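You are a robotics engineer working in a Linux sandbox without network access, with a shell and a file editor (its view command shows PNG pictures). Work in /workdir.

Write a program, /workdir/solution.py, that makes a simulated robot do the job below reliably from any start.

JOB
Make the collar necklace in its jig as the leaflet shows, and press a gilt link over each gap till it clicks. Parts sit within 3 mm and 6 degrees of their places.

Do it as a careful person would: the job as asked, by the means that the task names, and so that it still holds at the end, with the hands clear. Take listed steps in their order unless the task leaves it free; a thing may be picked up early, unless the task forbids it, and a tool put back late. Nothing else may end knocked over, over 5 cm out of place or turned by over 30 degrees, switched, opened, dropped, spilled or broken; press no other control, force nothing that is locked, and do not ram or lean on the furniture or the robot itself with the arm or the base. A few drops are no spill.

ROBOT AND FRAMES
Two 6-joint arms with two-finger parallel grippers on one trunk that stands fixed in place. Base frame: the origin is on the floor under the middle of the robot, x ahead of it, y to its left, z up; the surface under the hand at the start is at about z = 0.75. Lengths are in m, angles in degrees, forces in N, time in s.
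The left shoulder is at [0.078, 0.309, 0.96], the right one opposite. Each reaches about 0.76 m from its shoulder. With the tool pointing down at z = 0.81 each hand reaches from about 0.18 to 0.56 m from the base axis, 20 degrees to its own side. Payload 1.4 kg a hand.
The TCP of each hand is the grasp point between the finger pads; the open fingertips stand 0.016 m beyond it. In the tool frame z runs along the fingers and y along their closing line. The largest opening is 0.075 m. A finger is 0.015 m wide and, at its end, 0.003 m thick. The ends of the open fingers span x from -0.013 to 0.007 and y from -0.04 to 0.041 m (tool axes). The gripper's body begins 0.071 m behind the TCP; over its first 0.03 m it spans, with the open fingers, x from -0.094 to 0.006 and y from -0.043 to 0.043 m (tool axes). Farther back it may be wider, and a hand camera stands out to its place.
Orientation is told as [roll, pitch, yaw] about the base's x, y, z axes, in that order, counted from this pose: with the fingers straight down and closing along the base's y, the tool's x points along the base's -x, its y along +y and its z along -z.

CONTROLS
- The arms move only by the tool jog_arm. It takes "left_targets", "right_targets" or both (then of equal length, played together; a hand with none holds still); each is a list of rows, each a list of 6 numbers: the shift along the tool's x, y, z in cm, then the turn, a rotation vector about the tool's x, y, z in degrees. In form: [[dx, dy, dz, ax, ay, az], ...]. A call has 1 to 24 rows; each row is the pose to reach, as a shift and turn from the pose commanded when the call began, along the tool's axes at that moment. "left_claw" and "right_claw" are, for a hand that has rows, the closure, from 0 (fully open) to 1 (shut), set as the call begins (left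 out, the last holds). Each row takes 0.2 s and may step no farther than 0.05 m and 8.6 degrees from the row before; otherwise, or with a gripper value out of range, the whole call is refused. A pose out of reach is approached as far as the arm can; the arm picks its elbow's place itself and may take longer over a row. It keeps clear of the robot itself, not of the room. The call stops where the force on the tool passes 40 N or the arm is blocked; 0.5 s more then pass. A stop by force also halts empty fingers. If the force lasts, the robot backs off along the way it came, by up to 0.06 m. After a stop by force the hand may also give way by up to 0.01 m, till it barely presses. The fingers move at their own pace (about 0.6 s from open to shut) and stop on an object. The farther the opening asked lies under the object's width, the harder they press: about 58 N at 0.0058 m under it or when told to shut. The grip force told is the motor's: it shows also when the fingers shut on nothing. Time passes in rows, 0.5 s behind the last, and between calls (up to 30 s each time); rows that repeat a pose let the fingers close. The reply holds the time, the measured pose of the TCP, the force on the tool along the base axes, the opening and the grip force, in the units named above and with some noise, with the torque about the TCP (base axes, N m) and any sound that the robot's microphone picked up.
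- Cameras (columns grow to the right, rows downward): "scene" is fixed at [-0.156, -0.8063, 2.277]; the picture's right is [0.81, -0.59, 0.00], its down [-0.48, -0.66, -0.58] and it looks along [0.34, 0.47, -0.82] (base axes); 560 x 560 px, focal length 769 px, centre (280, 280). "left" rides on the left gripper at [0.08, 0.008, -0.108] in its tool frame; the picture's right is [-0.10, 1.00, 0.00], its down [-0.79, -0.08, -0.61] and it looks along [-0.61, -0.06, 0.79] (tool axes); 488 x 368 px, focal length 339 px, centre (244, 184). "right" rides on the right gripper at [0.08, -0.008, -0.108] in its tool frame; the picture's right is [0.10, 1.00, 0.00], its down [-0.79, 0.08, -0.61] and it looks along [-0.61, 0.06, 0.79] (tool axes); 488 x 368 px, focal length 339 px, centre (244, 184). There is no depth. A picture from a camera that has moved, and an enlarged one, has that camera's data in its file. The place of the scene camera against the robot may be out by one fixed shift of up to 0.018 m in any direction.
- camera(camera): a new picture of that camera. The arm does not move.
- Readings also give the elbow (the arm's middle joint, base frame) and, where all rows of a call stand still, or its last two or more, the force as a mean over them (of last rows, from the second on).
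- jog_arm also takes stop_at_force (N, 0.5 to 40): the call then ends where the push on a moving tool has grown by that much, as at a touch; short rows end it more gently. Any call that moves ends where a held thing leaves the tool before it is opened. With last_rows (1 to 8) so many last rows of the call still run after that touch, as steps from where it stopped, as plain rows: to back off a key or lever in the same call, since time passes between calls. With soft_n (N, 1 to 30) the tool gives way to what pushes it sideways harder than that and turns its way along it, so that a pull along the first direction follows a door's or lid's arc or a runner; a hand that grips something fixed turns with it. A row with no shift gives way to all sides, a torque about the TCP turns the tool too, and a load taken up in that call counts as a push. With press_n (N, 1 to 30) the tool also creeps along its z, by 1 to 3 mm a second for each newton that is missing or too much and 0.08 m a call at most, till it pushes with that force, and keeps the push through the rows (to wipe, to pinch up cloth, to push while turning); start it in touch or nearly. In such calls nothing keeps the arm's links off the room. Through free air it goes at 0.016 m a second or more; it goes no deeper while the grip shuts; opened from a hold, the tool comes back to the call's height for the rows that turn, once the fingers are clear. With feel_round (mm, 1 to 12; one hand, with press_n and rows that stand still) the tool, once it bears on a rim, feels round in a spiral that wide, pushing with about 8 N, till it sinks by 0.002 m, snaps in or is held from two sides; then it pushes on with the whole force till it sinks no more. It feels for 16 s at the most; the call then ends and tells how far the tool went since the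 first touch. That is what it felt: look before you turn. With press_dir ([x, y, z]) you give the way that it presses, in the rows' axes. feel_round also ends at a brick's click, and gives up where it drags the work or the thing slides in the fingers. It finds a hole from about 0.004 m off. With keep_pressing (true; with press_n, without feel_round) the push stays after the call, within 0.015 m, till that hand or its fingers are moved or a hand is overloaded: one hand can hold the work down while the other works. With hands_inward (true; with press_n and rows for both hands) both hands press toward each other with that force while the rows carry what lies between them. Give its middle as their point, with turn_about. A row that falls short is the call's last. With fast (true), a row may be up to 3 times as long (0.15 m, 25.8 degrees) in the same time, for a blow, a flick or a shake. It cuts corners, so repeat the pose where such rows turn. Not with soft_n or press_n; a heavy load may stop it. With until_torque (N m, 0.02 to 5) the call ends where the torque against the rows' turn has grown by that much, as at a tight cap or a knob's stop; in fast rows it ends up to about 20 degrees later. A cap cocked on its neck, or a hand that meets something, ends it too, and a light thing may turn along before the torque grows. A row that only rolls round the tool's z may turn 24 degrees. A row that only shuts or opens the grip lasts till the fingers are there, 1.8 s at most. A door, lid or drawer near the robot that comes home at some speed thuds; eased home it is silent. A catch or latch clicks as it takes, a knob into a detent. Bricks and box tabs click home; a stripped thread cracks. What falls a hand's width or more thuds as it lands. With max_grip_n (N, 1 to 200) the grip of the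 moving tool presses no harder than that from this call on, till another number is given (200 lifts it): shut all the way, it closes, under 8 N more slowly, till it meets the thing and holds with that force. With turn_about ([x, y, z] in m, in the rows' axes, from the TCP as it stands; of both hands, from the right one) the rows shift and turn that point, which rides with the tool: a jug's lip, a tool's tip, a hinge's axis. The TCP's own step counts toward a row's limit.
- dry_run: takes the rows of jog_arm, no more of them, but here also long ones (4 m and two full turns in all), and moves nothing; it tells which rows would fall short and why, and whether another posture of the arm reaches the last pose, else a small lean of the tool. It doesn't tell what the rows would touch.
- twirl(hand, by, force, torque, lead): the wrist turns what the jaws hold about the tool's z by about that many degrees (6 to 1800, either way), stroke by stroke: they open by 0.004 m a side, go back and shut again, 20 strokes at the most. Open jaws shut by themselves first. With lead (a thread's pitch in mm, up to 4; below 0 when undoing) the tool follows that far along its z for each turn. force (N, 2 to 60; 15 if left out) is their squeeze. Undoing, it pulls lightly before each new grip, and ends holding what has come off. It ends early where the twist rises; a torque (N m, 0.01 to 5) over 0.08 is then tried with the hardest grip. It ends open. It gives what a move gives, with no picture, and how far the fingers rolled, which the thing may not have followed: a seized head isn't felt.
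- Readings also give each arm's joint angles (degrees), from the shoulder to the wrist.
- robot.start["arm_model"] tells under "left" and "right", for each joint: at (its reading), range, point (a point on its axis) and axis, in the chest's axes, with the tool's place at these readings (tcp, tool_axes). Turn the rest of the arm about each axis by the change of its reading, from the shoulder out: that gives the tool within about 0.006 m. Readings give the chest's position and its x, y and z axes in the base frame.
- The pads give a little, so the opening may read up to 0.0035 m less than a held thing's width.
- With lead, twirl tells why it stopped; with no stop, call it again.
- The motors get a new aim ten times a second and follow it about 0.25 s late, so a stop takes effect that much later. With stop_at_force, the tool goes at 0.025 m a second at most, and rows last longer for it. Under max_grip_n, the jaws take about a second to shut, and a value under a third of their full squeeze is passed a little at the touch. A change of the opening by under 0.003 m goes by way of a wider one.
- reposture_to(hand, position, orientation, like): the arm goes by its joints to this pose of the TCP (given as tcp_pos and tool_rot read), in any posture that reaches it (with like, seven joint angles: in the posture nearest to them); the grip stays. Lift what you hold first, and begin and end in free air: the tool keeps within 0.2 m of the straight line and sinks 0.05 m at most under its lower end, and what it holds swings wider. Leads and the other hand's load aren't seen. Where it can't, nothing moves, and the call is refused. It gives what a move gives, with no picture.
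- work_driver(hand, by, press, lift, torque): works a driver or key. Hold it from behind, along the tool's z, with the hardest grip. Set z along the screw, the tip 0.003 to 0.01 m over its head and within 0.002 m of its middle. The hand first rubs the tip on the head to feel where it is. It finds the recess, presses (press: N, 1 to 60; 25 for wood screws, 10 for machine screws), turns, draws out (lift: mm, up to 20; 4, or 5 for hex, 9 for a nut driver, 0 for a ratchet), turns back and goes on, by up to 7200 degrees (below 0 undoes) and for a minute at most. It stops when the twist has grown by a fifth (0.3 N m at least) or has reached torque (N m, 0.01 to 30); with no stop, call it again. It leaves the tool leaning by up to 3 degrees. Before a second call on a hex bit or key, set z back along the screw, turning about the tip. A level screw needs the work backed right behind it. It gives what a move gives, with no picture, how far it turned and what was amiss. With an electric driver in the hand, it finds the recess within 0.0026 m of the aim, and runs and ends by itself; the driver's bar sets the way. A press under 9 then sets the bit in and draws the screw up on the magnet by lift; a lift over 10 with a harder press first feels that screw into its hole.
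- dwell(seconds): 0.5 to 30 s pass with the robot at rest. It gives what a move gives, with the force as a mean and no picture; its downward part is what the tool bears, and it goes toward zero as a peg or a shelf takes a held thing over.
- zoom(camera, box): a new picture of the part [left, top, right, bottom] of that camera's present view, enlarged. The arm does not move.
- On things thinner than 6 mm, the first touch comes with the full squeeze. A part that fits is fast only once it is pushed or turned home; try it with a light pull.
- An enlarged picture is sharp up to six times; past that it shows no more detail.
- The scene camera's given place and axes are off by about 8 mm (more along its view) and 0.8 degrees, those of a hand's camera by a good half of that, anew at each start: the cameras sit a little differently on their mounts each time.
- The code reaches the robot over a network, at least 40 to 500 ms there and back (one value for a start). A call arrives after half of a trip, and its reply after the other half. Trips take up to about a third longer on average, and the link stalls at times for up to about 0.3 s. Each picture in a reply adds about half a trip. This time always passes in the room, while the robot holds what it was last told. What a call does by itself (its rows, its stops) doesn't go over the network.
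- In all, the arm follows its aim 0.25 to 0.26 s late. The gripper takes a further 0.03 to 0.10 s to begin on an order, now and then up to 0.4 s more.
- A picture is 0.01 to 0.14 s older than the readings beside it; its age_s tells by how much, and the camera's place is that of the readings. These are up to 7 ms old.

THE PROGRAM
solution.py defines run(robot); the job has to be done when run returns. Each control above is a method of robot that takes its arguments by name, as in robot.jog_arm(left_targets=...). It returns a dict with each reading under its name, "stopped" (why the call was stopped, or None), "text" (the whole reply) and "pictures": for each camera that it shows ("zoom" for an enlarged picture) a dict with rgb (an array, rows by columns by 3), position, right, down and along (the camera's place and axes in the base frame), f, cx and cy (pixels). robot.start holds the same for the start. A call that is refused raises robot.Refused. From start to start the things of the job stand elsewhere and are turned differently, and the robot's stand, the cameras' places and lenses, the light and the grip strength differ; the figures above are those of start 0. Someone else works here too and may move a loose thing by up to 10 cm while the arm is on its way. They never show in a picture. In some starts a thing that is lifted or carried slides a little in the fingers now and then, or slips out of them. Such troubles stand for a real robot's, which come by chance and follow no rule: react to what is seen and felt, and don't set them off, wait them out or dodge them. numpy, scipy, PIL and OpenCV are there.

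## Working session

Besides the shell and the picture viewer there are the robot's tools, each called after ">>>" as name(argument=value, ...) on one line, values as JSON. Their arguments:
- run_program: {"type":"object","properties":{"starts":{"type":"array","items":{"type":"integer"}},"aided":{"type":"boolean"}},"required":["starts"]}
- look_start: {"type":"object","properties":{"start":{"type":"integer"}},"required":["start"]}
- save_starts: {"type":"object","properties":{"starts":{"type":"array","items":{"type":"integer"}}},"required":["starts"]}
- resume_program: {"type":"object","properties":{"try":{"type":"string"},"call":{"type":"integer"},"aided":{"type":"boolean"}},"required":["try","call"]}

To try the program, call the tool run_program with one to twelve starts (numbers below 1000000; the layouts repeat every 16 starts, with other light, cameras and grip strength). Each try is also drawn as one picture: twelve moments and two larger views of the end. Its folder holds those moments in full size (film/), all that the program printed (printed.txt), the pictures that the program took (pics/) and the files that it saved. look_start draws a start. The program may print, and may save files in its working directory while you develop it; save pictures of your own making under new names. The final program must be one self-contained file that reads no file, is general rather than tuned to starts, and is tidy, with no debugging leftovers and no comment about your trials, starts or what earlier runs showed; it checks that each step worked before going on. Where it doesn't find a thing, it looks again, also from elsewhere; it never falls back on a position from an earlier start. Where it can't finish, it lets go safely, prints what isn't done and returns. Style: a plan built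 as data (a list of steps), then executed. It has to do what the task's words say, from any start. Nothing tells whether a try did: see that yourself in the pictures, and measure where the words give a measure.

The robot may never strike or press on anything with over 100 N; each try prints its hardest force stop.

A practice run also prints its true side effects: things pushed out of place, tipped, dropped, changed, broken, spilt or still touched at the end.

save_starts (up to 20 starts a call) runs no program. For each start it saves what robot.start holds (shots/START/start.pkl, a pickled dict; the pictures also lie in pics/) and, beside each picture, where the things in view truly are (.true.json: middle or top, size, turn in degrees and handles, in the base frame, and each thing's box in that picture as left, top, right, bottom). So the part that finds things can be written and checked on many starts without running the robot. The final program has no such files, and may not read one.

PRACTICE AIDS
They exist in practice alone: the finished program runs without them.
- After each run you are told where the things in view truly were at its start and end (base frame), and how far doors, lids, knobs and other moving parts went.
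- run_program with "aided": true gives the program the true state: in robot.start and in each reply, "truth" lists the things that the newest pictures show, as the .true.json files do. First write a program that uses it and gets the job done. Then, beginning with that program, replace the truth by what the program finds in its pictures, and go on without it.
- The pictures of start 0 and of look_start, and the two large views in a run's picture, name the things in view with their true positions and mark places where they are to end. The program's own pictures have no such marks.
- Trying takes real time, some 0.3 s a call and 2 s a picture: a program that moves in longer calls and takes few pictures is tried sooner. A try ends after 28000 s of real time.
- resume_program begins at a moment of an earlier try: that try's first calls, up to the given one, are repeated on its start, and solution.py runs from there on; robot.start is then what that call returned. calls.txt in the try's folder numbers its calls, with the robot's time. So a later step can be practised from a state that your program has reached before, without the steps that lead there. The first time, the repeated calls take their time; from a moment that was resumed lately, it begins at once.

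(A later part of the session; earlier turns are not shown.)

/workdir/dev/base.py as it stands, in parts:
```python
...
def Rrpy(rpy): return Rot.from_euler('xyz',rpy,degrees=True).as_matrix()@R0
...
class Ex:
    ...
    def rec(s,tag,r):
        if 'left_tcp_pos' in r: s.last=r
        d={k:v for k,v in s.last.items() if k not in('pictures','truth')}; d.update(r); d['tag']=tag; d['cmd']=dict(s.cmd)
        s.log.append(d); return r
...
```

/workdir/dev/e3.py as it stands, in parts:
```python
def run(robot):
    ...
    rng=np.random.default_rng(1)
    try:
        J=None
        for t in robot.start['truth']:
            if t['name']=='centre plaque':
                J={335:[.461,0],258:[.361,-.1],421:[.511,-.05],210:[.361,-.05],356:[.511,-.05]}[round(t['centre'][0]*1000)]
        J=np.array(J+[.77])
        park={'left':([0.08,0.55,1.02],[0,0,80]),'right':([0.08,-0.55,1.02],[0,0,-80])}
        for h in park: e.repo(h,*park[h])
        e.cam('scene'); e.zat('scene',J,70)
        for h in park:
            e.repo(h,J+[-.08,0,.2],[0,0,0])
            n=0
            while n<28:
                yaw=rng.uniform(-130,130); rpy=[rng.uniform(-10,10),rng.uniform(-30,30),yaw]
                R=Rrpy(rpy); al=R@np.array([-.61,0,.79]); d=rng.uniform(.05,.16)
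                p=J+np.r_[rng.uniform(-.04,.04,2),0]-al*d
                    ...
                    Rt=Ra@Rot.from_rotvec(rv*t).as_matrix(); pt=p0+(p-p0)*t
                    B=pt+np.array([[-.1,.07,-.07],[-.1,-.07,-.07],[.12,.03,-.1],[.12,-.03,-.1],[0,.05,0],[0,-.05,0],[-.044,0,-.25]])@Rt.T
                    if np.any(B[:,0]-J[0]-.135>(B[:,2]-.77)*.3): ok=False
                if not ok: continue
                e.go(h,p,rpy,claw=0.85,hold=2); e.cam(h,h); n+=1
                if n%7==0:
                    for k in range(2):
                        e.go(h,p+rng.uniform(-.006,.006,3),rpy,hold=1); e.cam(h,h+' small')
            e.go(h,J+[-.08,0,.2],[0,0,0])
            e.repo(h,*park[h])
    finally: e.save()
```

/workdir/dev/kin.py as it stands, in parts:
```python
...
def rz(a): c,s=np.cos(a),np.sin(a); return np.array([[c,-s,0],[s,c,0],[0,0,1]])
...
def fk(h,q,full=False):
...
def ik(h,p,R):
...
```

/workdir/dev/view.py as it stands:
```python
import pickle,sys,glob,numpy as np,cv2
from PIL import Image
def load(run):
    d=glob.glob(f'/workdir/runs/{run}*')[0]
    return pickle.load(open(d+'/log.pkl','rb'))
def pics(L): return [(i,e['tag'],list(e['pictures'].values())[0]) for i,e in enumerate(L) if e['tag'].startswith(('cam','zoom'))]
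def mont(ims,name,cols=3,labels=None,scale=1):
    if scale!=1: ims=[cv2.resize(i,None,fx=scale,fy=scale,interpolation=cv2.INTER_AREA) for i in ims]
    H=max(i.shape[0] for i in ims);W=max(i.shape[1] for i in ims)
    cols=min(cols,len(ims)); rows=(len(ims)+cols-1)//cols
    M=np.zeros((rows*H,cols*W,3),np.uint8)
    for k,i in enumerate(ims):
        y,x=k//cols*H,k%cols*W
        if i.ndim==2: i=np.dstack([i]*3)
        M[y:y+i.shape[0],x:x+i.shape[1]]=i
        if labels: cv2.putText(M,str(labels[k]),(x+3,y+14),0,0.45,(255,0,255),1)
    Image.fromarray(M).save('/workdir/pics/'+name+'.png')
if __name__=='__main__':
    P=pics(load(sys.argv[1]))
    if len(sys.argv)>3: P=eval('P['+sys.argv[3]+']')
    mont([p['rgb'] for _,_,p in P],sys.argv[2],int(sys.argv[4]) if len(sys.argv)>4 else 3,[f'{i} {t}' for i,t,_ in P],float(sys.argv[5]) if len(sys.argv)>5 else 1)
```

View /workdir/pics/a.png

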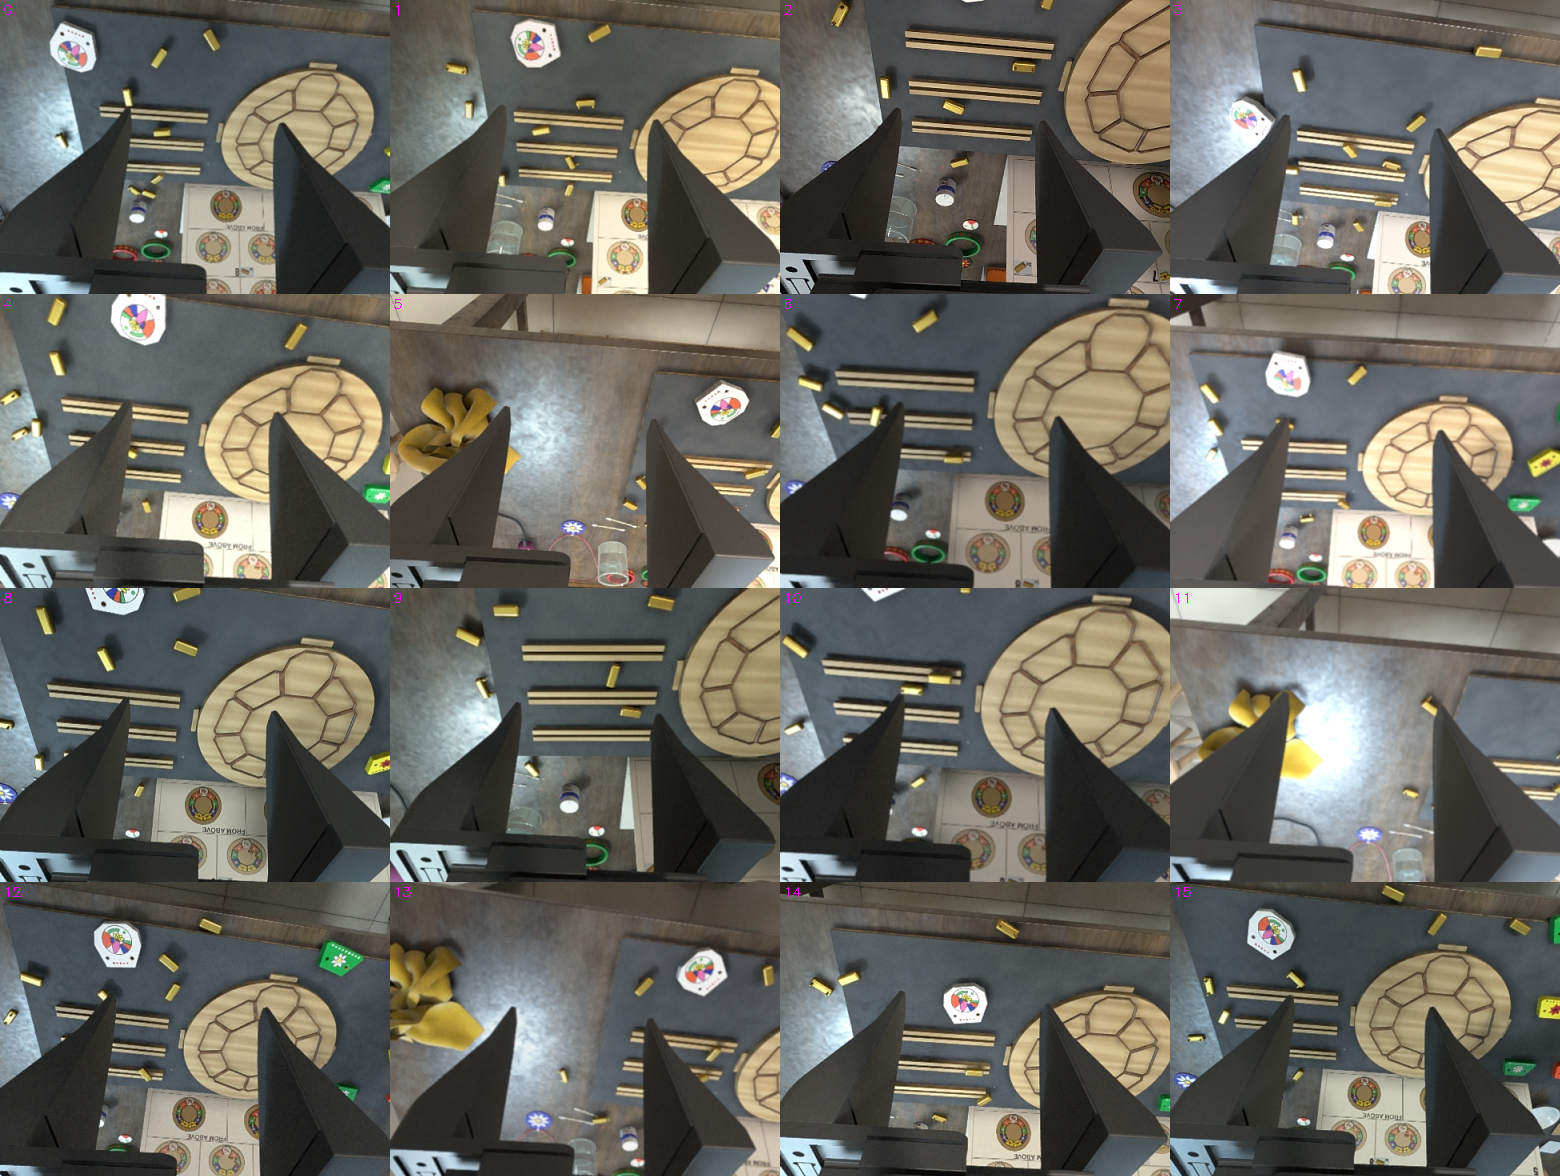

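>>> run_program(starts=[0,2,14], aided=true)

```text
start 0: the program crashed; ended at 4 s after 5 calls; force stops 0; side effects: none; picture: runs/006_start0/film.png
truly, at the start (base frame, m): centre plaque middle [0.335, -0.347, 0.763], turned -108.0 degrees; painted plaque middle [0.397, 0.357, 0.763], turned -82.0 degrees; painted plaque middle [0.566, 0.23, 0.763], turned -95.0 degrees; painted plaque middle [0.296, 0.336, 0.763], turned -46.0 degrees; painted plaque middle [0.471, 0.211, 0.763], turned -101.0 degrees; painted plaque middle [0.411, 0.19, 0.763], turned 90.0 degrees; painted plaque middle [0.498, 0.335, 0.763], turned 36.0 degrees; painted plaque middle [0.327, 0.197, 0.763], turned -94.0 degrees; painted plaque middle [0.59, 0.367, 0.763], turned 97.0 degrees; gilt link middle [0.571, -0.235, 0.767], turned -19.0 degrees; gilt link middle [0.627, -0.252, 0.758], turned -97.0 degrees; gilt link middle [0.626, -0.283, 0.758], turned -156.0 degrees; gilt link middle [0.461, -0.227, 0.766], turned -61.0 degrees; gilt link middle [0.305, -0.165, 0.766], turned -122.0 degrees; gilt link middle [0.48, -0.299, 0.768], turned -173.0 degrees; gilt link middle [0.335, -0.233, 0.766], turned 169.0 degrees
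truly, at the end (base frame, m): centre plaque middle [0.335, -0.347, 0.763], turned -108.0 degrees; painted plaque middle [0.397, 0.357, 0.763], turned -82.0 degrees; painted plaque middle [0.566, 0.23, 0.763], turned -95.0 degrees; painted plaque middle [0.296, 0.336, 0.763], turned -46.0 degrees; painted plaque middle [0.471, 0.211, 0.763], turned -101.0 degrees; painted plaque middle [0.411, 0.19, 0.763], turned 90.0 degrees; painted plaque middle [0.498, 0.335, 0.763], turned 36.0 degrees; painted plaque middle [0.327, 0.197, 0.763], turned -94.0 degrees; painted plaque middle [0.59, 0.367, 0.763], turned 97.0 degrees; gilt link middle [0.571, -0.235, 0.767], turned -19.0 degrees; gilt link middle [0.627, -0.252, 0.758], turned -97.0 degrees; gilt link middle [0.626, -0.283, 0.758], turned -156.0 degrees; gilt link middle [0.461, -0.227, 0.766], turned -61.0 degrees; gilt link middle [0.305, -0.165, 0.766], turned -122.0 degrees; gilt link middle [0.48, -0.299, 0.768], turned -173.0 degrees; gilt link middle [0.335, -0.233, 0.766], turned 169.0 degrees
Traceback (most recent call last):
  File "solution.py", line 85, in run
    e.repo(h,J+[-.08,0,.2],[0,0,0])
    ~~~~~~^^^^^^^^^^^^^^^^^^^^^^^^^
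  File "solution.py", line 18, in repo
    r=s.r.reposture_to(hand=h,position=list(map(float,p)),orientation=list(map(float,rpy)),**k)
Refused: it found no way there; nothing moved

start 2: the program crashed; ended at 5 s after 5 calls; force stops 0; side effects: none; picture: runs/006_start2/film.png
truly, at the start (base frame, m): centre plaque middle [0.258, -0.36, 0.763], turned 1.0 degrees; painted plaque middle [0.447, 0.09, 0.763], turned 90.0 degrees; painted plaque middle [0.281, 0.178, 0.763], turned 157.0 degrees; painted plaque middle [0.392, 0.177, 0.763], turned -138.0 degrees; painted plaque middle [0.311, 0.09, 0.763], turned 90.0 degrees; painted plaque middle [0.394, 0.279, 0.762], turned -35.0 degrees; painted plaque middle [0.179, -0.075, 0.761], turned -91.0 degrees; painted plaque middle [0.487, 0.247, 0.763], turned -112.0 degrees; gilt link middle [0.515, -0.355, 0.758], turned -46.0 degrees; gilt link middle [0.412, -0.367, 0.766], turned -90.0 degrees; gilt link middle [0.313, -0.499, 0.758], turned 124.0 degrees; gilt link middle [0.392, -0.454, 0.766], turned -162.0 degrees; gilt link middle [0.241, -0.424, 0.766], turned 41.0 degrees; gilt link middle [0.272, -0.273, 0.766], turned 10.0 degrees; gilt link middle [0.352, -0.284, 0.766], turned -110.0 degrees; necklace jig middle [0.361, -0.1, 0.765], turned -90.0 degrees
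truly, at the end (base frame, m): centre plaque middle [0.258, -0.36, 0.763], turned 1.0 degrees; painted plaque middle [0.238, 0.262, 0.763], turned -155.0 degrees; painted plaque middle [0.447, 0.09, 0.763], turned 90.0 degrees; painted plaque middle [0.281, 0.178, 0.763], turned 157.0 degrees; painted plaque middle [0.392, 0.177, 0.763], turned -138.0 degrees; painted plaque middle [0.311, 0.09, 0.763], turned 90.0 degrees; painted plaque middle [0.394, 0.279, 0.762], turned -35.0 degrees; painted plaque middle [0.179, -0.075, 0.761], turned -91.0 degrees; painted plaque middle [0.487, 0.247, 0.763], turned -112.0 degrees; gilt link middle [0.515, -0.355, 0.758], turned -46.0 degrees; gilt link middle [0.46, -0.459, 0.766], turned -75.0 degrees; gilt link middle [0.412, -0.367, 0.766], turned -90.0 degrees; gilt link middle [0.313, -0.499, 0.758], turned 124.0 degrees; gilt link middle [0.392, -0.454, 0.766], turned -162.0 degrees; gilt link middle [0.241, -0.424, 0.766], turned 41.0 degrees; gilt link middle [0.272, -0.273, 0.766], turned 10.0 degrees
Traceback (most recent call last):
  File "solution.py", line 85, in run
    e.repo(h,J+[-.08,0,.2],[0,0,0])
    ~~~~~~^^^^^^^^^^^^^^^^^^^^^^^^^
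  File "solution.py", line 18, in repo
    r=s.r.reposture_to(hand=h,position=list(map(float,p)),orientation=list(map(float,rpy)),**k)
Refused: it found no way there; nothing moved

start 14: the program crashed; ended at 4 s after 5 calls; force stops 0; side effects: none; picture: runs/006_start14/film.png
truly, at the start (base frame, m): centre plaque middle [0.421, -0.253, 0.763], turned 99.0 degrees; painted plaque middle [0.422, 0.128, 0.763], turned 129.0 degrees; painted plaque middle [0.597, 0.14, 0.763], turned 90.0 degrees; painted plaque middle [0.477, 0.339, 0.755], turned -2.0 degrees; painted plaque middle [0.524, 0.126, 0.763], turned 15.0 degrees; painted plaque middle [0.393, 0.247, 0.763], turned 88.0 degrees; painted plaque middle [0.331, 0.094, 0.762], turned 92.0 degrees; painted plaque middle [0.341, 0.292, 0.763], turned -89.0 degrees; painted plaque middle [0.628, 0.231, 0.763], turned -3.0 degrees; gilt link middle [0.687, -0.286, 0.758], turned -136.0 degrees; gilt link middle [0.608, -0.206, 0.768], turned -23.0 degrees; gilt link middle [0.638, -0.404, 0.766], turned 59.0 degrees; gilt link middle [0.541, -0.23, 0.768], turned -70.0 degrees; gilt link middle [0.451, -0.356, 0.766], turned 60.0 degrees; gilt link middle [0.318, -0.21, 0.758], turned -135.0 degrees; gilt link middle [0.566, -0.377, 0.766], turned -175.0 degrees
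truly, at the end (base frame, m): centre plaque middle [0.421, -0.253, 0.763], turned 99.0 degrees; painted plaque middle [0.422, 0.128, 0.763], turned 129.0 degrees; painted plaque middle [0.597, 0.14, 0.763], turned 90.0 degrees; painted plaque middle [0.477, 0.339, 0.755], turned -2.0 degrees; painted plaque middle [0.524, 0.126, 0.763], turned 15.0 degrees; painted plaque middle [0.393, 0.247, 0.763], turned 88.0 degrees; painted plaque middle [0.331, 0.094, 0.762], turned 92.0 degrees; painted plaque middle [0.341, 0.292, 0.763], turned -89.0 degrees; painted plaque middle [0.628, 0.231, 0.763], turned -3.0 degrees; gilt link middle [0.687, -0.286, 0.758], turned -136.0 degrees; gilt link middle [0.608, -0.206, 0.768], turned -23.0 degrees; gilt link middle [0.638, -0.404, 0.766], turned 59.0 degrees; gilt link middle [0.541, -0.23, 0.768], turned -70.0 degrees; gilt link middle [0.451, -0.356, 0.766], turned 60.0 degrees; gilt link middle [0.318, -0.21, 0.758], turned -135.0 degrees; gilt link middle [0.566, -0.377, 0.766], turned -175.0 degrees
Traceback (most recent call last):
  File "solution.py", line 85, in run
    e.repo(h,J+[-.08,0,.2],[0,0,0])
    ~~~~~~^^^^^^^^^^^^^^^^^^^^^^^^^
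  File "solution.py", line 18, in repo
    r=s.r.reposture_to(hand=h,position=list(map(float,p)),orientation=list(map(float,rpy)),**k)
Refused: it found no way there; nothing moved
```

```bash
cd /workdir; ls runs; df -h /workdir | tail -1
```

```text
002_start1
003_start0
004_start7
005_start14
006_start0
006_start14
006_start2
/dev/vda        252G  1.5G   80G   2% /
```

```bash
cd /workdir/dev; cat >> base.py <<'EOF'
    def jgo(s,h,p,rpy,claw=None,hold=0):
        q0=ik(h,*s.cmd[h]); q1=ik(h,np.array(p,float),Rrpy(rpy))
        n=1
        while True:
            W=[fk(h,q0+(q1-q0)*t) for t in np.linspace(0,1,n+1)]
            if all(np.linalg.norm(a[0]-b[0])<.045 and Rot.from_matrix(a[1].T@b[1]).magnitude()<.14 for a,b in zip(W,W[1:])): break
            n+=1
        W=W[1:]+[W[-1]]*hold
        while W:
            p0,Ra=s.cmd[h]; C,W=W[:24],W[24:]
            a={h+'_targets':[[float(x) for x in np.r_[Ra.T@(p-p0)*100,Rot.from_matrix(Ra.T@R).as_rotvec(degrees=True)]] for p,R in C]}
            if claw is not None: a[h+'_claw']=claw
            r=s.r.jog_arm(**a); s.cmd[h]=C[-1]; s.rec('go',r)
EOF
sed -i 's/e.repo(h,J+\[-.08,0,.2\],\[0,0,0\])/e.jgo(h,J+[-.1,0,.14],[0,-10,0])/; s/e.go(h,J+\[-.08,0,.2\],\[0,0,0\])/e.jgo(h,J+[-.1,0,.14],[0,-10,0])/; s/e.repo(h,\*park\[h\])/e.jgo(h,*park[h])/' e3.py; cat base.py kin.py e3.py > ../solution.py
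```

```text
(no output)
```

>>> run_program(starts=[0,2,14], aided=true)

```text
start 0: the program ran to its end; ended at 177 s after 154 calls; force stops 2, the hardest at 40 N; side effects: none; picture: runs/007_start0/film.png
truly, at the start (base frame, m): centre plaque middle [0.335, -0.347, 0.763], turned -108.0 degrees; painted plaque middle [0.397, 0.357, 0.763], turned -82.0 degrees; painted plaque middle [0.566, 0.23, 0.763], turned -95.0 degrees; painted plaque middle [0.296, 0.336, 0.763], turned -46.0 degrees; painted plaque middle [0.471, 0.211, 0.763], turned -101.0 degrees; painted plaque middle [0.411, 0.19, 0.763], turned 90.0 degrees; painted plaque middle [0.498, 0.335, 0.763], turned 36.0 degrees; painted plaque middle [0.327, 0.197, 0.763], turned -94.0 degrees; painted plaque middle [0.59, 0.367, 0.763], turned 97.0 degrees; gilt link middle [0.571, -0.235, 0.767], turned -19.0 degrees; gilt link middle [0.627, -0.252, 0.758], turned -97.0 degrees; gilt link middle [0.626, -0.283, 0.758], turned -156.0 degrees; gilt link middle [0.461, -0.227, 0.766], turned -61.0 degrees; gilt link middle [0.305, -0.165, 0.766], turned -122.0 degrees; gilt link middle [0.48, -0.299, 0.768], turned -173.0 degrees; gilt link middle [0.335, -0.233, 0.766], turned 169.0 degrees
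truly, at the end (base frame, m): centre plaque middle [0.338, -0.347, 0.763], turned -108.0 degrees; painted plaque middle [0.403, 0.356, 0.763], turned -82.0 degrees; painted plaque middle [0.572, 0.228, 0.763], turned -95.0 degrees; painted plaque middle [0.302, 0.335, 0.763], turned -46.0 degrees; painted plaque middle [0.476, 0.21, 0.763], turned -101.0 degrees; painted plaque middle [0.416, 0.189, 0.763], turned 90.0 degrees; painted plaque middle [0.504, 0.334, 0.763], turned 36.0 degrees; painted plaque middle [0.332, 0.196, 0.763], turned -94.0 degrees; painted plaque middle [0.596, 0.366, 0.763], turned 97.0 degrees; gilt link middle [0.575, -0.236, 0.767], turned -20.0 degrees; gilt link middle [0.627, -0.252, 0.758], turned -97.0 degrees; gilt link middle [0.626, -0.283, 0.758], turned -156.0 degrees; gilt link middle [0.465, -0.228, 0.766], turned -62.0 degrees; gilt link middle [0.309, -0.165, 0.766], turned -122.0 degrees; gilt link middle [0.483, -0.301, 0.768], turned -174.0 degrees; necklace leaflet middle [0.693, 0.029, 0.874], turned -90.0 degrees

start 2: the program ran to its end; ended at 212 s after 156 calls; force stops 0; side effects: none; picture: runs/007_start2/film.png
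truly, at the start (base frame, m): centre plaque middle [0.258, -0.36, 0.763], turned 1.0 degrees; painted plaque middle [0.447, 0.09, 0.763], turned 90.0 degrees; painted plaque middle [0.281, 0.178, 0.763], turned 157.0 degrees; painted plaque middle [0.392, 0.177, 0.763], turned -138.0 degrees; painted plaque middle [0.311, 0.09, 0.763], turned 90.0 degrees; painted plaque middle [0.394, 0.279, 0.762], turned -35.0 degrees; painted plaque middle [0.179, -0.075, 0.761], turned -91.0 degrees; painted plaque middle [0.487, 0.247, 0.763], turned -112.0 degrees; gilt link middle [0.515, -0.355, 0.758], turned -46.0 degrees; gilt link middle [0.412, -0.367, 0.766], turned -90.0 degrees; gilt link middle [0.313, -0.499, 0.758], turned 124.0 degrees; gilt link middle [0.392, -0.454, 0.766], turned -162.0 degrees; gilt link middle [0.241, -0.424, 0.766], turned 41.0 degrees; gilt link middle [0.272, -0.273, 0.766], turned 10.0 degrees; gilt link middle [0.352, -0.284, 0.766], turned -110.0 degrees; necklace jig middle [0.361, -0.1, 0.765], turned -90.0 degrees
truly, at the end (base frame, m): centre plaque middle [0.258, -0.36, 0.763], turned 1.0 degrees; painted plaque middle [0.238, 0.262, 0.763], turned -155.0 degrees; painted plaque middle [0.447, 0.09, 0.763], turned 90.0 degrees; painted plaque middle [0.281, 0.178, 0.763], turned 157.0 degrees; painted plaque middle [0.392, 0.177, 0.763], turned -138.0 degrees; painted plaque middle [0.311, 0.09, 0.763], turned 90.0 degrees; painted plaque middle [0.394, 0.279, 0.762], turned -35.0 degrees; painted plaque middle [0.179, -0.075, 0.761], turned -91.0 degrees; painted plaque middle [0.487, 0.247, 0.763], turned -112.0 degrees; gilt link middle [0.515, -0.355, 0.758], turned -46.0 degrees; gilt link middle [0.46, -0.459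, 0.766], turned -75.0 degrees; gilt link middle [0.412, -0.367, 0.766], turned -90.0 degrees; gilt link middle [0.313, -0.499, 0.758], turned 124.0 degrees; gilt link middle [0.392, -0.454, 0.766], turned -162.0 degrees; gilt link middle [0.241, -0.424, 0.766], turned 41.0 degrees; gilt link middle [0.272, -0.273, 0.766], turned 10.0 degrees

start 14: the program ran to its end; ended at 190 s after 156 calls; force stops 0; side effects: none; picture: runs/007_start14/film.png
truly, at the start (base frame, m): centre plaque middle [0.421, -0.253, 0.763], turned 99.0 degrees; painted plaque middle [0.422, 0.128, 0.763], turned 129.0 degrees; painted plaque middle [0.597, 0.14, 0.763], turned 90.0 degrees; painted plaque middle [0.477, 0.339, 0.755], turned -2.0 degrees; painted plaque middle [0.524, 0.126, 0.763], turned 15.0 degrees; painted plaque middle [0.393, 0.247, 0.763], turned 88.0 degrees; painted plaque middle [0.331, 0.094, 0.762], turned 92.0 degrees; painted plaque middle [0.341, 0.292, 0.763], turned -89.0 degrees; painted plaque middle [0.628, 0.231, 0.763], turned -3.0 degrees; gilt link middle [0.687, -0.286, 0.758], turned -136.0 degrees; gilt link middle [0.608, -0.206, 0.768], turned -23.0 degrees; gilt link middle [0.638, -0.404, 0.766], turned 59.0 degrees; gilt link middle [0.541, -0.23, 0.768], turned -70.0 degrees; gilt link middle [0.451, -0.356, 0.766], turned 60.0 degrees; gilt link middle [0.318, -0.21, 0.758], turned -135.0 degrees; gilt link middle [0.566, -0.377, 0.766], turned -175.0 degrees
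truly, at the end (base frame, m): centre plaque middle [0.421, -0.253, 0.763], turned 99.0 degrees; painted plaque middle [0.422, 0.128, 0.763], turned 129.0 degrees; painted plaque middle [0.597, 0.14, 0.763], turned 90.0 degrees; painted plaque middle [0.477, 0.339, 0.755], turned -2.0 degrees; painted plaque middle [0.524, 0.126, 0.763], turned 15.0 degrees; painted plaque middle [0.393, 0.247, 0.763], turned 88.0 degrees; painted plaque middle [0.331, 0.094, 0.762], turned 92.0 degrees; painted plaque middle [0.341, 0.292, 0.763], turned -89.0 degrees; painted plaque middle [0.628, 0.231, 0.763], turned -3.0 degrees; gilt link middle [0.687, -0.286, 0.758], turned -136.0 degrees; gilt link middle [0.608, -0.206, 0.768], turned -23.0 degrees; gilt link middle [0.638, -0.404, 0.766], turned 59.0 degrees; gilt link middle [0.541, -0.23, 0.768], turned -70.0 degrees; gilt link middle [0.451, -0.356, 0.766], turned 60.0 degrees; gilt link middle [0.318, -0.21, 0.758], turned -135.0 degrees; gilt link middle [0.566, -0.377, 0.766], turned -175.0 degrees
```

```bash
cd /workdir; ls -l --time-style=full-iso runs/007*/log.pkl
```

```text
-rw-r--r-- 1 agent agent 43286187 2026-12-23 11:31:14.212861167 +0000 runs/007_start0/log.pkl
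-rw-r--r-- 1 agent agent 43287981 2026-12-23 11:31:16.088861246 +0000 runs/007_start14/log.pkl
-rw-r--r-- 1 agent agent 43288330 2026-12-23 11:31:31.904861913 +0000 runs/007_start2/log.pkl
```

```bash
cd /workdir/dev; python3 -c "
from view import *;from kin import *;from base import *
for run in ('007_start0','007_start2','007_start14'):
  L=load(run); print(run); n=0
  for i,e in enumerate(L):
    if e['tag']=='go':
      for h in('left','right'):
        d=(np.array(e[h+'_tcp_pos'])-e['cmd'][h][0])*1000
        x=[l for l in e['text'].split('\n') if not l.startswith(('left_','right_','chest','clock','left joints','right joints'))]
        if (np.abs(d).max()>7 or (x and h=='left')) and n<9: n+=1;print(i,h,e[h+'_tcp_pos'],e[h+'_tool_rot'],d.round(0),e[h+'_joint angles'],e['stopped'],x)
  for e in L:
    for t in e.get('truth',[]):
      if t['name'] not in('centre plaque','painted plaque','gilt link'): globals().setdefault('S',{}).setdefault((run,t['name']),t)
for k,t in S.items(): print(k[0][9:],t['name'],t.get('centre'),t.get('size'),t.get('yaw'))
"
```

```text
007_start0
54 left [0.4796, -0.0549, 0.8533] [-11.9, -6.6, 17.3] [ 32. -18.  -0.] [36.0, 71.8, 0.0, 20.7, 74.0, 88.1, 52.8] None ['left hand out of reach, approached as far as the arm can: row 5 (row 5: joint 4 at its end (1 is at the shoulder); short by 0.004 m and 4.0 degrees)']
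56 left [0.4924, -0.0628, 0.8501] [-14.8, -8.5, 17.7] [ 40. -31.  -5.] [35.8, 71.6, 0.0, 22.3, 69.2, 87.8, 52.8] None ['left hand out of reach, approached as far as the arm can: row 1 (row 1: joint 4 at its end (1 is at the shoulder); short by 0.005 m and 0.0 degrees)']
58 left [0.477, -0.0542, 0.8171] [-10.4, -5.5, 17.1] [ 23. -20. -41.] [36.1, 72.8, 0.0, 26.8, 68.8, 88.1, 52.8] stopped in row 2 (left hand): the force on the tool passed its limit at 40 N (the readings are from after the stop); the commanded pose is now the measured one ['stops so far: 1, the hardest at 40 N', 'stopped in row 2 (left hand): the force on the tool passed its limit at 40 N (the readings are from after the stop); the commanded pose is now the measured one']
60 left [0.4664, 0.0199, 0.8064] [12.0, -16.0, -47.6] [ 84.   7. -40.] [38.5, 50.5, 0.0, 72.4, 39.4, 99.3, -8.9] None ['stops so far: 1, the hardest at 40 N']
62 left [0.4762, -0.0411, 0.8293] [-9.7, -6.7, 3.9] [ 29.   6. -29.] [35.4, 74.9, 0.0, 19.4, 74.4, 86.7, 39.0] None ["left hand out of reach, approached as far as the arm can: row 8 (row 8: the arm can't take that pose from this posture; short by 0.009 m and 8.0 degrees)", 'stops so far: 1, the hardest at 40 N']
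64 left [0.4767, 0.0366, 0.8348] [-17.2, -3.6, -2.0] [ 71.  28. -56.] [25.5, 55.9, 0.0, 56.7, 57.1, 75.7, 24.3] None ['stops so far: 1, the hardest at 40 N']
66 left [0.472, 0.0501, 0.819] [36.3, -25.3, -87.4] [ 94.  59. -54.] [37.1, 31.4, 0.0, 115.3, -9.5, 96.5, -44.4] None ['stops so far: 1, the hardest at 40 N']
68 left [0.4483, 0.0472, 0.8066] [34.6, -41.9, -67.5] [ 97. 111. -59.] [40.1, 30.9, 0.0, 126.0, -27.6, 104.6, -20.7] None ['stops so far: 1, the hardest at 40 N']
70 left [0.5073, 0.0415, 0.8101] [42.8, -13.5, -107.1] [118.  28. -27.] [35.5, 37.5, 0.0, 111.1, -13.0, 93.0, -67.5] None ['stops so far: 1, the hardest at 40 N']
007_start2
007_start14
2 necklace jig [0.361, -0.1, 0.765] [0.252, 0.252, 0.015] -90.0
2 blue paint jar lid [0.575, -0.375, 0.785] [0.03, 0.03, 0.01] -80.0
2 painted t-shirt [0.303, 0.439, 0.782] None None
```

```bash
cd /workdir/dev; cat > vis0.py <<'EOF'
import numpy as np, cv2
from scipy.spatial.transform import Rotation as Rot
from kin import *
def rv(v): return cv2.Rodrigues(np.asarray(v,float))[0]
RIN=.0626
def outline(half): h=np.array(half)/1000; return np.r_[h,h[::-1]*[-1,1]]
SMALL=outline([(18.95,0),(30.0,30.3),(26.2,34)])
BIG=outline([(18.95,0),(30.0,30.3),(27.1,47.4),(14.0,57.4)])
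def offset(P,d):
    e=np.roll(P,-1,0)-P; e/=np.linalg.norm(e,axis=1)[:,None]; n=np.c_[e[:,1],-e[:,0]]; m=np.roll(n,1,0)
    return P+d*(n+m)/(1+(n*m).sum(1))[:,None]
def rims(rin=RIN,SMALL=SMALL,BIG=BIG,a=.001,b=.0035,hh=.003):
    X=[];T=[]
    for k in range(9):
        P=(BIG if k==0 else SMALL)+[0,rin]; R=rz(np.radians(90+40*k))
        A,B=offset(P,a),offset(P,b); n=len(P)
        for i in range(n):
            j=(i+1)%n
            if i==n-2: continue
            P0=(BIG if k==0 else SMALL); e=P[j]-P[i]; L=np.linalg.norm(e); e=e/L
            if L<.01: continue
            nn=np.array([e[1],-e[0]])
            for t in np.linspace(.15,.85,6 if L>.022 else 3):
                p=P[i]+e*L*t; 
                c=[[*(p+nn*a),0],[*(p+nn*b),hh],[*(p+nn*(b if i else 2*b-a)),0]]
                X.append(np.array(c)@R.T);T.append(R@[*e,0])
    return np.array(X),np.array(T)
RX,RT=rims()
class Cam:
    def __init__(s,p):
        s.c=np.array(p['position'],float); U,_,V=np.linalg.svd(np.array([p['right'],p['down'],p['along']])); s.M=U@V
        s.f=p['f']; s.o=np.array([p['cx']-.5,p['cy']-.5]); s.rgb=p['rgb']; s.k=0
    def proj(s,X):
        v=(X-s.c)@s.M.T; u=v[...,:2]/np.maximum(v[...,2:],1e-3)
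        return u*(1+s.k*(u*u).sum(-1,keepdims=True))*s.f+s.o
def samp(im,u): u=u.astype(np.float32); return cv2.remap(im,u[...,0],u[...,1],cv2.INTER_LINEAR,borderValue=0)
def feats(cam):
    im=cv2.GaussianBlur(cam.rgb.astype(np.float32),(0,0),.7)
    lum=np.log(im[...,1]+im[...,0]*.5+10); warm=(im[...,0]-im[...,2])/(im[...,0]+im[...,2]+20)
    return lum,warm
def coarse(cam,J):
    lum,warm=feats(cam); k=max(5,int(.012*cam.f/np.linalg.norm(cam.c-J))|1)
    d=cv2.morphologyEx(lum,cv2.MORPH_BLACKHAT,cv2.getStructuringElement(cv2.MORPH_ELLIPSE,(k,k))).clip(0,.6)*(warm>.05)
    d=cv2.GaussianBlur(d,(0,0),3)-cv2.GaussianBlur(d,(0,0),10)
    best=None;M0=cam.M.copy();c0=cam.c.copy()
    for a in np.radians(np.arange(-8,9,2)):
      for sc in(-.01,0,.01):
        cam.M=rz(a)@M0; cam.c=c0+M0[2]*sc; u=cam.proj(RX.mean(1)+J)
        g=np.stack(np.meshgrid(np.arange(-70,71,3),np.arange(-70,71,3)),-1).reshape(-1,1,2)
        s=samp(d,u[None]+g).sum(1); i=s.argmax()
        if best is None or s[i]>best[0]: best=(s[i],a,g[i,0],sc,u+g[i,0])
    _,a,g,sc,y=best; cam.M=rz(a)@M0;cam.c=c0+M0[2]*sc
    cam.c=cam.c-(cam.M[0]*g[0]+cam.M[1]*g[1])/cam.f*((J-cam.c)@cam.M[2])
def match(cam,J,rng,F):
    lum,warm=F
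    U=cam.proj(RX+J); t=cam.proj(RX[:,0]+RT*.001+J)-U[:,0]; t/=np.linalg.norm(t,axis=1)[:,None]; n=np.c_[t[:,1],-t[:,0]]
    s=(U*n[:,None]).sum(2); I=np.arange(len(U)); lo,hi=s.argmin(1),s.argmax(1)
    d=np.arange(-rng,rng+.1,.25)[None,:,None]*n[:,None]; w=n[:,None]*.75
    a=U[I,lo][:,None]+d;b=U[I,hi][:,None]+d
    ga=samp(lum,a-w)-samp(lum,a+w);gb=samp(lum,b+w)-samp(lum,b-w)
    sc=(ga+gb)*(np.minimum(ga,gb)>.02)*(samp(warm,a-3*w)>.04)*(samp(warm,b+3*w)>.04)
    k=sc.argmax(1); ok=(sc[I,k]>.12)&(k>0)&(k<sc.shape[1]-1)
    return ok,lo,hi,n,((a+b)/2)[I,k]
def fit(cam,J):
    F=feats(cam)
    for rng in (14,10,7,4,2.5,2):
        ok,lo,hi,n,y=match(cam,J,rng,F); I=np.arange(len(ok)); X=((RX[I,lo]+RX[I,hi])/2+J)[ok]; nn=n[ok];yy=y[ok]
        if ok.sum()<20: return None
        for it in range(4):
            r=((cam.proj(X)-yy)*nn).sum(1); v=(X-cam.c)@cam.M.T
            g=cam.f*np.c_[nn/v[:,2:],-(nn*v[:,:2]).sum(1)/v[:,2]**2]@cam.M
            A=np.c_[g,np.cross(X-cam.c,g)]; w=1/(1+(r/(rng/4))**2)**2
            H=A.T@(A*w[:,None]); x=np.linalg.solve(H,A.T@(w*r))
            cam.c=cam.c+x[:3]; cam.M=cam.M@rv(x[3:]).T
    return dict(n=ok.sum(),rms=np.median(abs(r))*1.48,H=H,m=(ok,lo,hi,n,y))
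EOF
cat > c1.py <<'EOF'
from view import *; from vis0 import *; from base import Rrpy
out=[];ims=[]
for run,J in (('007_start0',[.461,0,.77]),('007_start2',[.361,-.1,.77]),('007_start14',[.511,-.05,.77])):
    L=load(run);J=np.array(J)
    for i,t,p in pics(L):
        if not t.startswith(('cam left','cam right')) or (run[-1]=='0' and i>57): continue
        h=t.split()[1]; cam=Cam(p); c0,M0=cam.c.copy(),cam.M.copy(); coarse(cam,J); r=fit(cam,J)
        if r is None: print('fail',run,i); continue
        im=p['rgb'].copy()
        for u in cam.proj(RX.mean(1)+J): cv2.circle(im,tuple(int(x) for x in u.clip(-9,999)),1,(0,255,0),-1)
        if r['rms']>.4: ims.append(im)
        cam.rgb=None
        out.append(dict(run=run,h=h,i=i,J=J,cam=cam,c0=c0,M0=M0,p=np.array(L[i][h+'_tcp_pos']),R=Rrpy(L[i][h+'_tool_rot']),F=L[i][h+'_wrist_force'],**r))
print([(o['n'].item(),round(o['rms'].item(),2)) for o in out][::3],len(ims))
pickle.dump(out,open('cal.pkl','wb'))
from scipy.optimize import least_squares
for run in ('007_start0','007_start2','007_start14'):
  for h in ('left','right'):
    O=[o for o in out if o['run']==run and o['h']==h and o['rms']<.6 and o['n']>90]
    if not O: continue
    def res(x):
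        X0,_=rims(rin=RIN+x[4]/1000,hh=.003+x[5]/1000); R=[]
        for o in O:
            cam=o['cam'];cam.f=339.1+x[0];cam.o=np.array([243.5,183.5])+x[1:3];cam.k=x[3]/100
            ok,lo,hi,n,y=o['m'];I=np.arange(len(ok));X=((X0[I,lo]+X0[I,hi])/2+o['J'])[ok];nn=n[ok]
            r=((cam.proj(X)-y[ok])*nn).sum(1);v=(X-cam.c)@cam.M.T
            g=cam.f*np.c_[nn/v[:,2:],-(nn*v[:,:2]).sum(1)/v[:,2]**2]@cam.M; A=np.c_[g,np.cross(X-cam.c,g)]
            w=o.setdefault('w',1.*(abs(r)<1.2)); r=r*w;A=A*w[:,None]
            R.append(r-A@np.linalg.lstsq(A,r,rcond=None)[0])
        return np.concatenate(R)
    r0=res(np.zeros(6)); s=least_squares(res,np.zeros(6),diff_step=None,loss='soft_l1',f_scale=.2)
    print(run,h,len(O),'df,dcx,dcy,k%,rin,h',s.x.round(2),r0.std().round(3),s.fun.std().round(3))
EOF
time python3 c1.py
```

```text
fail 007_start0 55
fail 007_start0 57
[(114, 0.38), (111, 0.38), (111, 0.37), (120, 0.37), (115, 0.36), (120, 0.44), (107, 0.33), (90, 0.36), (121, 0.33), (122, 0.38), (107, 0.36), (125, 0.37), (139, 0.31), (138, 0.37), (133, 0.38), (100, 0.38), (121, 0.4), (125, 0.38), (132, 0.35), (127, 0.35), (127, 0.39), (128, 0.38), (123, 0.37), (114, 0.35), (132, 0.38), (130, 0.4), (143, 0.34), (115, 0.36), (149, 0.34), (115, 0.37), (130, 0.37), (139, 0.37), (141, 0.36), (140, 0.37), (121, 0.34), (141, 0.38), (141, 0.33), (136, 0.34), (132, 0.39), (122, 0.38), (120, 0.34), (138, 0.38), (133, 0.33), (144, 0.32), (123, 0.35), (130, 0.33), (136, 0.34), (105, 0.36), (111, 0.35), (125, 0.38), (125, 0.42), (121, 0.38), (121, 0.35), (116, 0.4), (128, 0.38), (124, 0.36)] 13
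007_start0 left 23 df,dcx,dcy,k%,rin,h [-2.04  0.46 -0.59 -0.61  0.85  0.46] 0.349 0.316
007_start2 left 36 df,dcx,dcy,k%,rin,h [-3.24 -0.33 -2.61 -1.02  0.65  0.6 ] 0.357 0.335
007_start2 right 35 df,dcx,dcy,k%,rin,h [-0.89  0.88 -2.15 -0.41  0.69  0.67] 0.372 0.343
007_start14 left 36 df,dcx,dcy,k%,rin,h [-2.84 -0.48 -1.76 -0.82  0.83  0.86] 0.35 0.311
007_start14 right 35 df,dcx,dcy,k%,rin,h [-2.83 -0.56 -3.16  0.05  0.83  0.29] 0.317 0.296
real	0m30.575s
user	0m29.543s
sys	0m1.535s
```

```bash
cd /workdir/dev; cat > c2.py <<'EOF'
from view import *; from vis0 import *; from base import Rrpy
from scipy.optimize import least_squares
out=pickle.load(open('cal.pkl','rb'))
O=[o for o in out if o['rms']<.6 and o['n']>90]
def geo(x):
    t=np.tan(np.radians(20+x[9]))
    a=18.95+x[1]
    S=outline([(a,0),(a+30.3*t,30.3),(26.2,34+x[2])]);B=outline([(a,0),(a+(30.3+x[10])*t,30.3+x[10]),(27.1+x[3],47.4+x[4]),(14+x[5],57.4+x[6])])
    return rims(RIN+x[0]/1000,S,B,.001+x[7]/1000,.0035,.003+x[8]/1000)[0]
def res(x,O,cx=None,per=False):
    X0=geo(x); R=[]; acc=np.zeros((len(X0),2))
    for o in O:
        cam=o['cam']
        if cx is not None: cam.f=339.1+cx[0];cam.o=np.array([243.5,183.5])+cx[1:3];cam.k=cx[3]/100
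        ok,lo,hi,n,y=o['m'];I=np.arange(len(ok));X=((X0[I,lo]+X0[I,hi])/2+o['J'])[ok];nn=n[ok]
        r=((cam.proj(X)-y[ok])*nn).sum(1);v=(X-cam.c)@cam.M.T
        g=cam.f*np.c_[nn/v[:,2:],-(nn*v[:,:2]).sum(1)/v[:,2]**2]@cam.M; A=np.c_[g,np.cross(X-cam.c,g)]
        w=o.setdefault('w',1.*(abs(r)<1.2)); r=r*w;A=A*w[:,None]
        R.append(r-A@np.linalg.lstsq(A,r,rcond=None)[0]); acc[ok]+=np.c_[R[-1],w]
    return acc[:,0]/acc[:,1] if per else np.concatenate(R)
np.set_printoptions(linewidth=200,suppress=True)
print(res(np.zeros(11),O,per=True).round(1)[:84])
s=least_squares(lambda x:res(x,O),np.zeros(11),loss='soft_l1',f_scale=.2); print(s.x.round(2),s.fun.std())
print(res(s.x,O,per=True).round(1)[:84])
s=least_squares(lambda x:res(x,O,x[11:]),np.r_[s.x,0,0,0,0],loss='soft_l1',f_scale=.2); print(s.x.round(2),s.fun.std())
EOF
python3 c2.py; python3 -c "
from view import *; from vis0 import *
L=load('005');P={i:p for i,_,p in pics(L)};J=np.array([.511,-.05,.77])
cam=Cam(P[38]);coarse(cam,J);fit(cam,J);z=Cam(P[39]);z.c=cam.c;z.M=cam.M;print(fit(z,J)['rms'])
im=cv2.resize(z.rgb,None,fx=3,fy=3,interpolation=cv2.INTER_CUBIC)
for k,c in enumerate([(0,255,0),(255,0,0),(0,0,255)]):
  for u in z.proj(RX[:,k]+J): cv2.circle(im,tuple(int(x*3+1.5) for x in u.clip(-9,999)),2,c,-1)
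mont([im],'a')
"
```

```text
[ 0.  -0.  -0.1 -0.1 -0.  -0.  -0.3 -0.3 -0.3 -0.1 -0.2 -0.2 -0.3 -0.3 -0.3 -0.2 -0.3 -0.3 -0.1 -0.1 -0.1 -0.  -0.1 -0.2 -0.3 -0.3 -0.3 -0.3 -0.3 -0.4 -0.   0.1  0.1  0.1  0.   0.1 -0.  -0.1 -0.1
 -0.1 -0.1 -0.1 -0.3 -0.4 -0.4 -0.4 -0.4 -0.4 -0.1 -0.2 -0.1 -0.1 -0.1 -0.  -0.  -0.1 -0.1 -0.1 -0.1 -0.2 -0.2 -0.3 -0.3 -0.3 -0.2 -0.2 -0.1 -0.   0.1  0.1  0.   0.   0.   0.  -0.  -0.1 -0.1 -0.2
 -0.1 -0.2 -0.1 -0.1 -0.1 -0.1]
[ 0.17  0.18 -0.56 -0.26 -0.64 -0.09 -0.81 -0.08  0.96 -0.04 -1.14] 0.30311092587275973
[-0.  -0.1 -0.1 -0.1 -0.  -0.1 -0.   0.  -0.   0.1  0.  -0.  -0.  -0.  -0.   0.  -0.   0.  -0.  -0.  -0.   0.   0.  -0.   0.   0.1  0.   0.1  0.1  0.  -0.1  0.   0.1  0.   0.   0.1 -0.  -0.  -0.
  0.   0.   0.  -0.  -0.  -0.  -0.  -0.  -0.  -0.1 -0.2 -0.1 -0.1 -0.   0.   0.  -0.  -0.  -0.   0.  -0.   0.1  0.   0.   0.   0.1  0.1 -0.1 -0.1  0.   0.1  0.   0.1  0.   0.1  0.   0.  -0.  -0.1
  0.1  0.1  0.2  0.1  0.2  0.2]
[-3.68 -1.22 -3.06 -2.15 -3.92 -1.04 -4.81 -0.04  0.77 -0.03 -3.09 -5.36  0.11 -1.83 -0.02] 0.30184539822557743
0.23605917308672106
```

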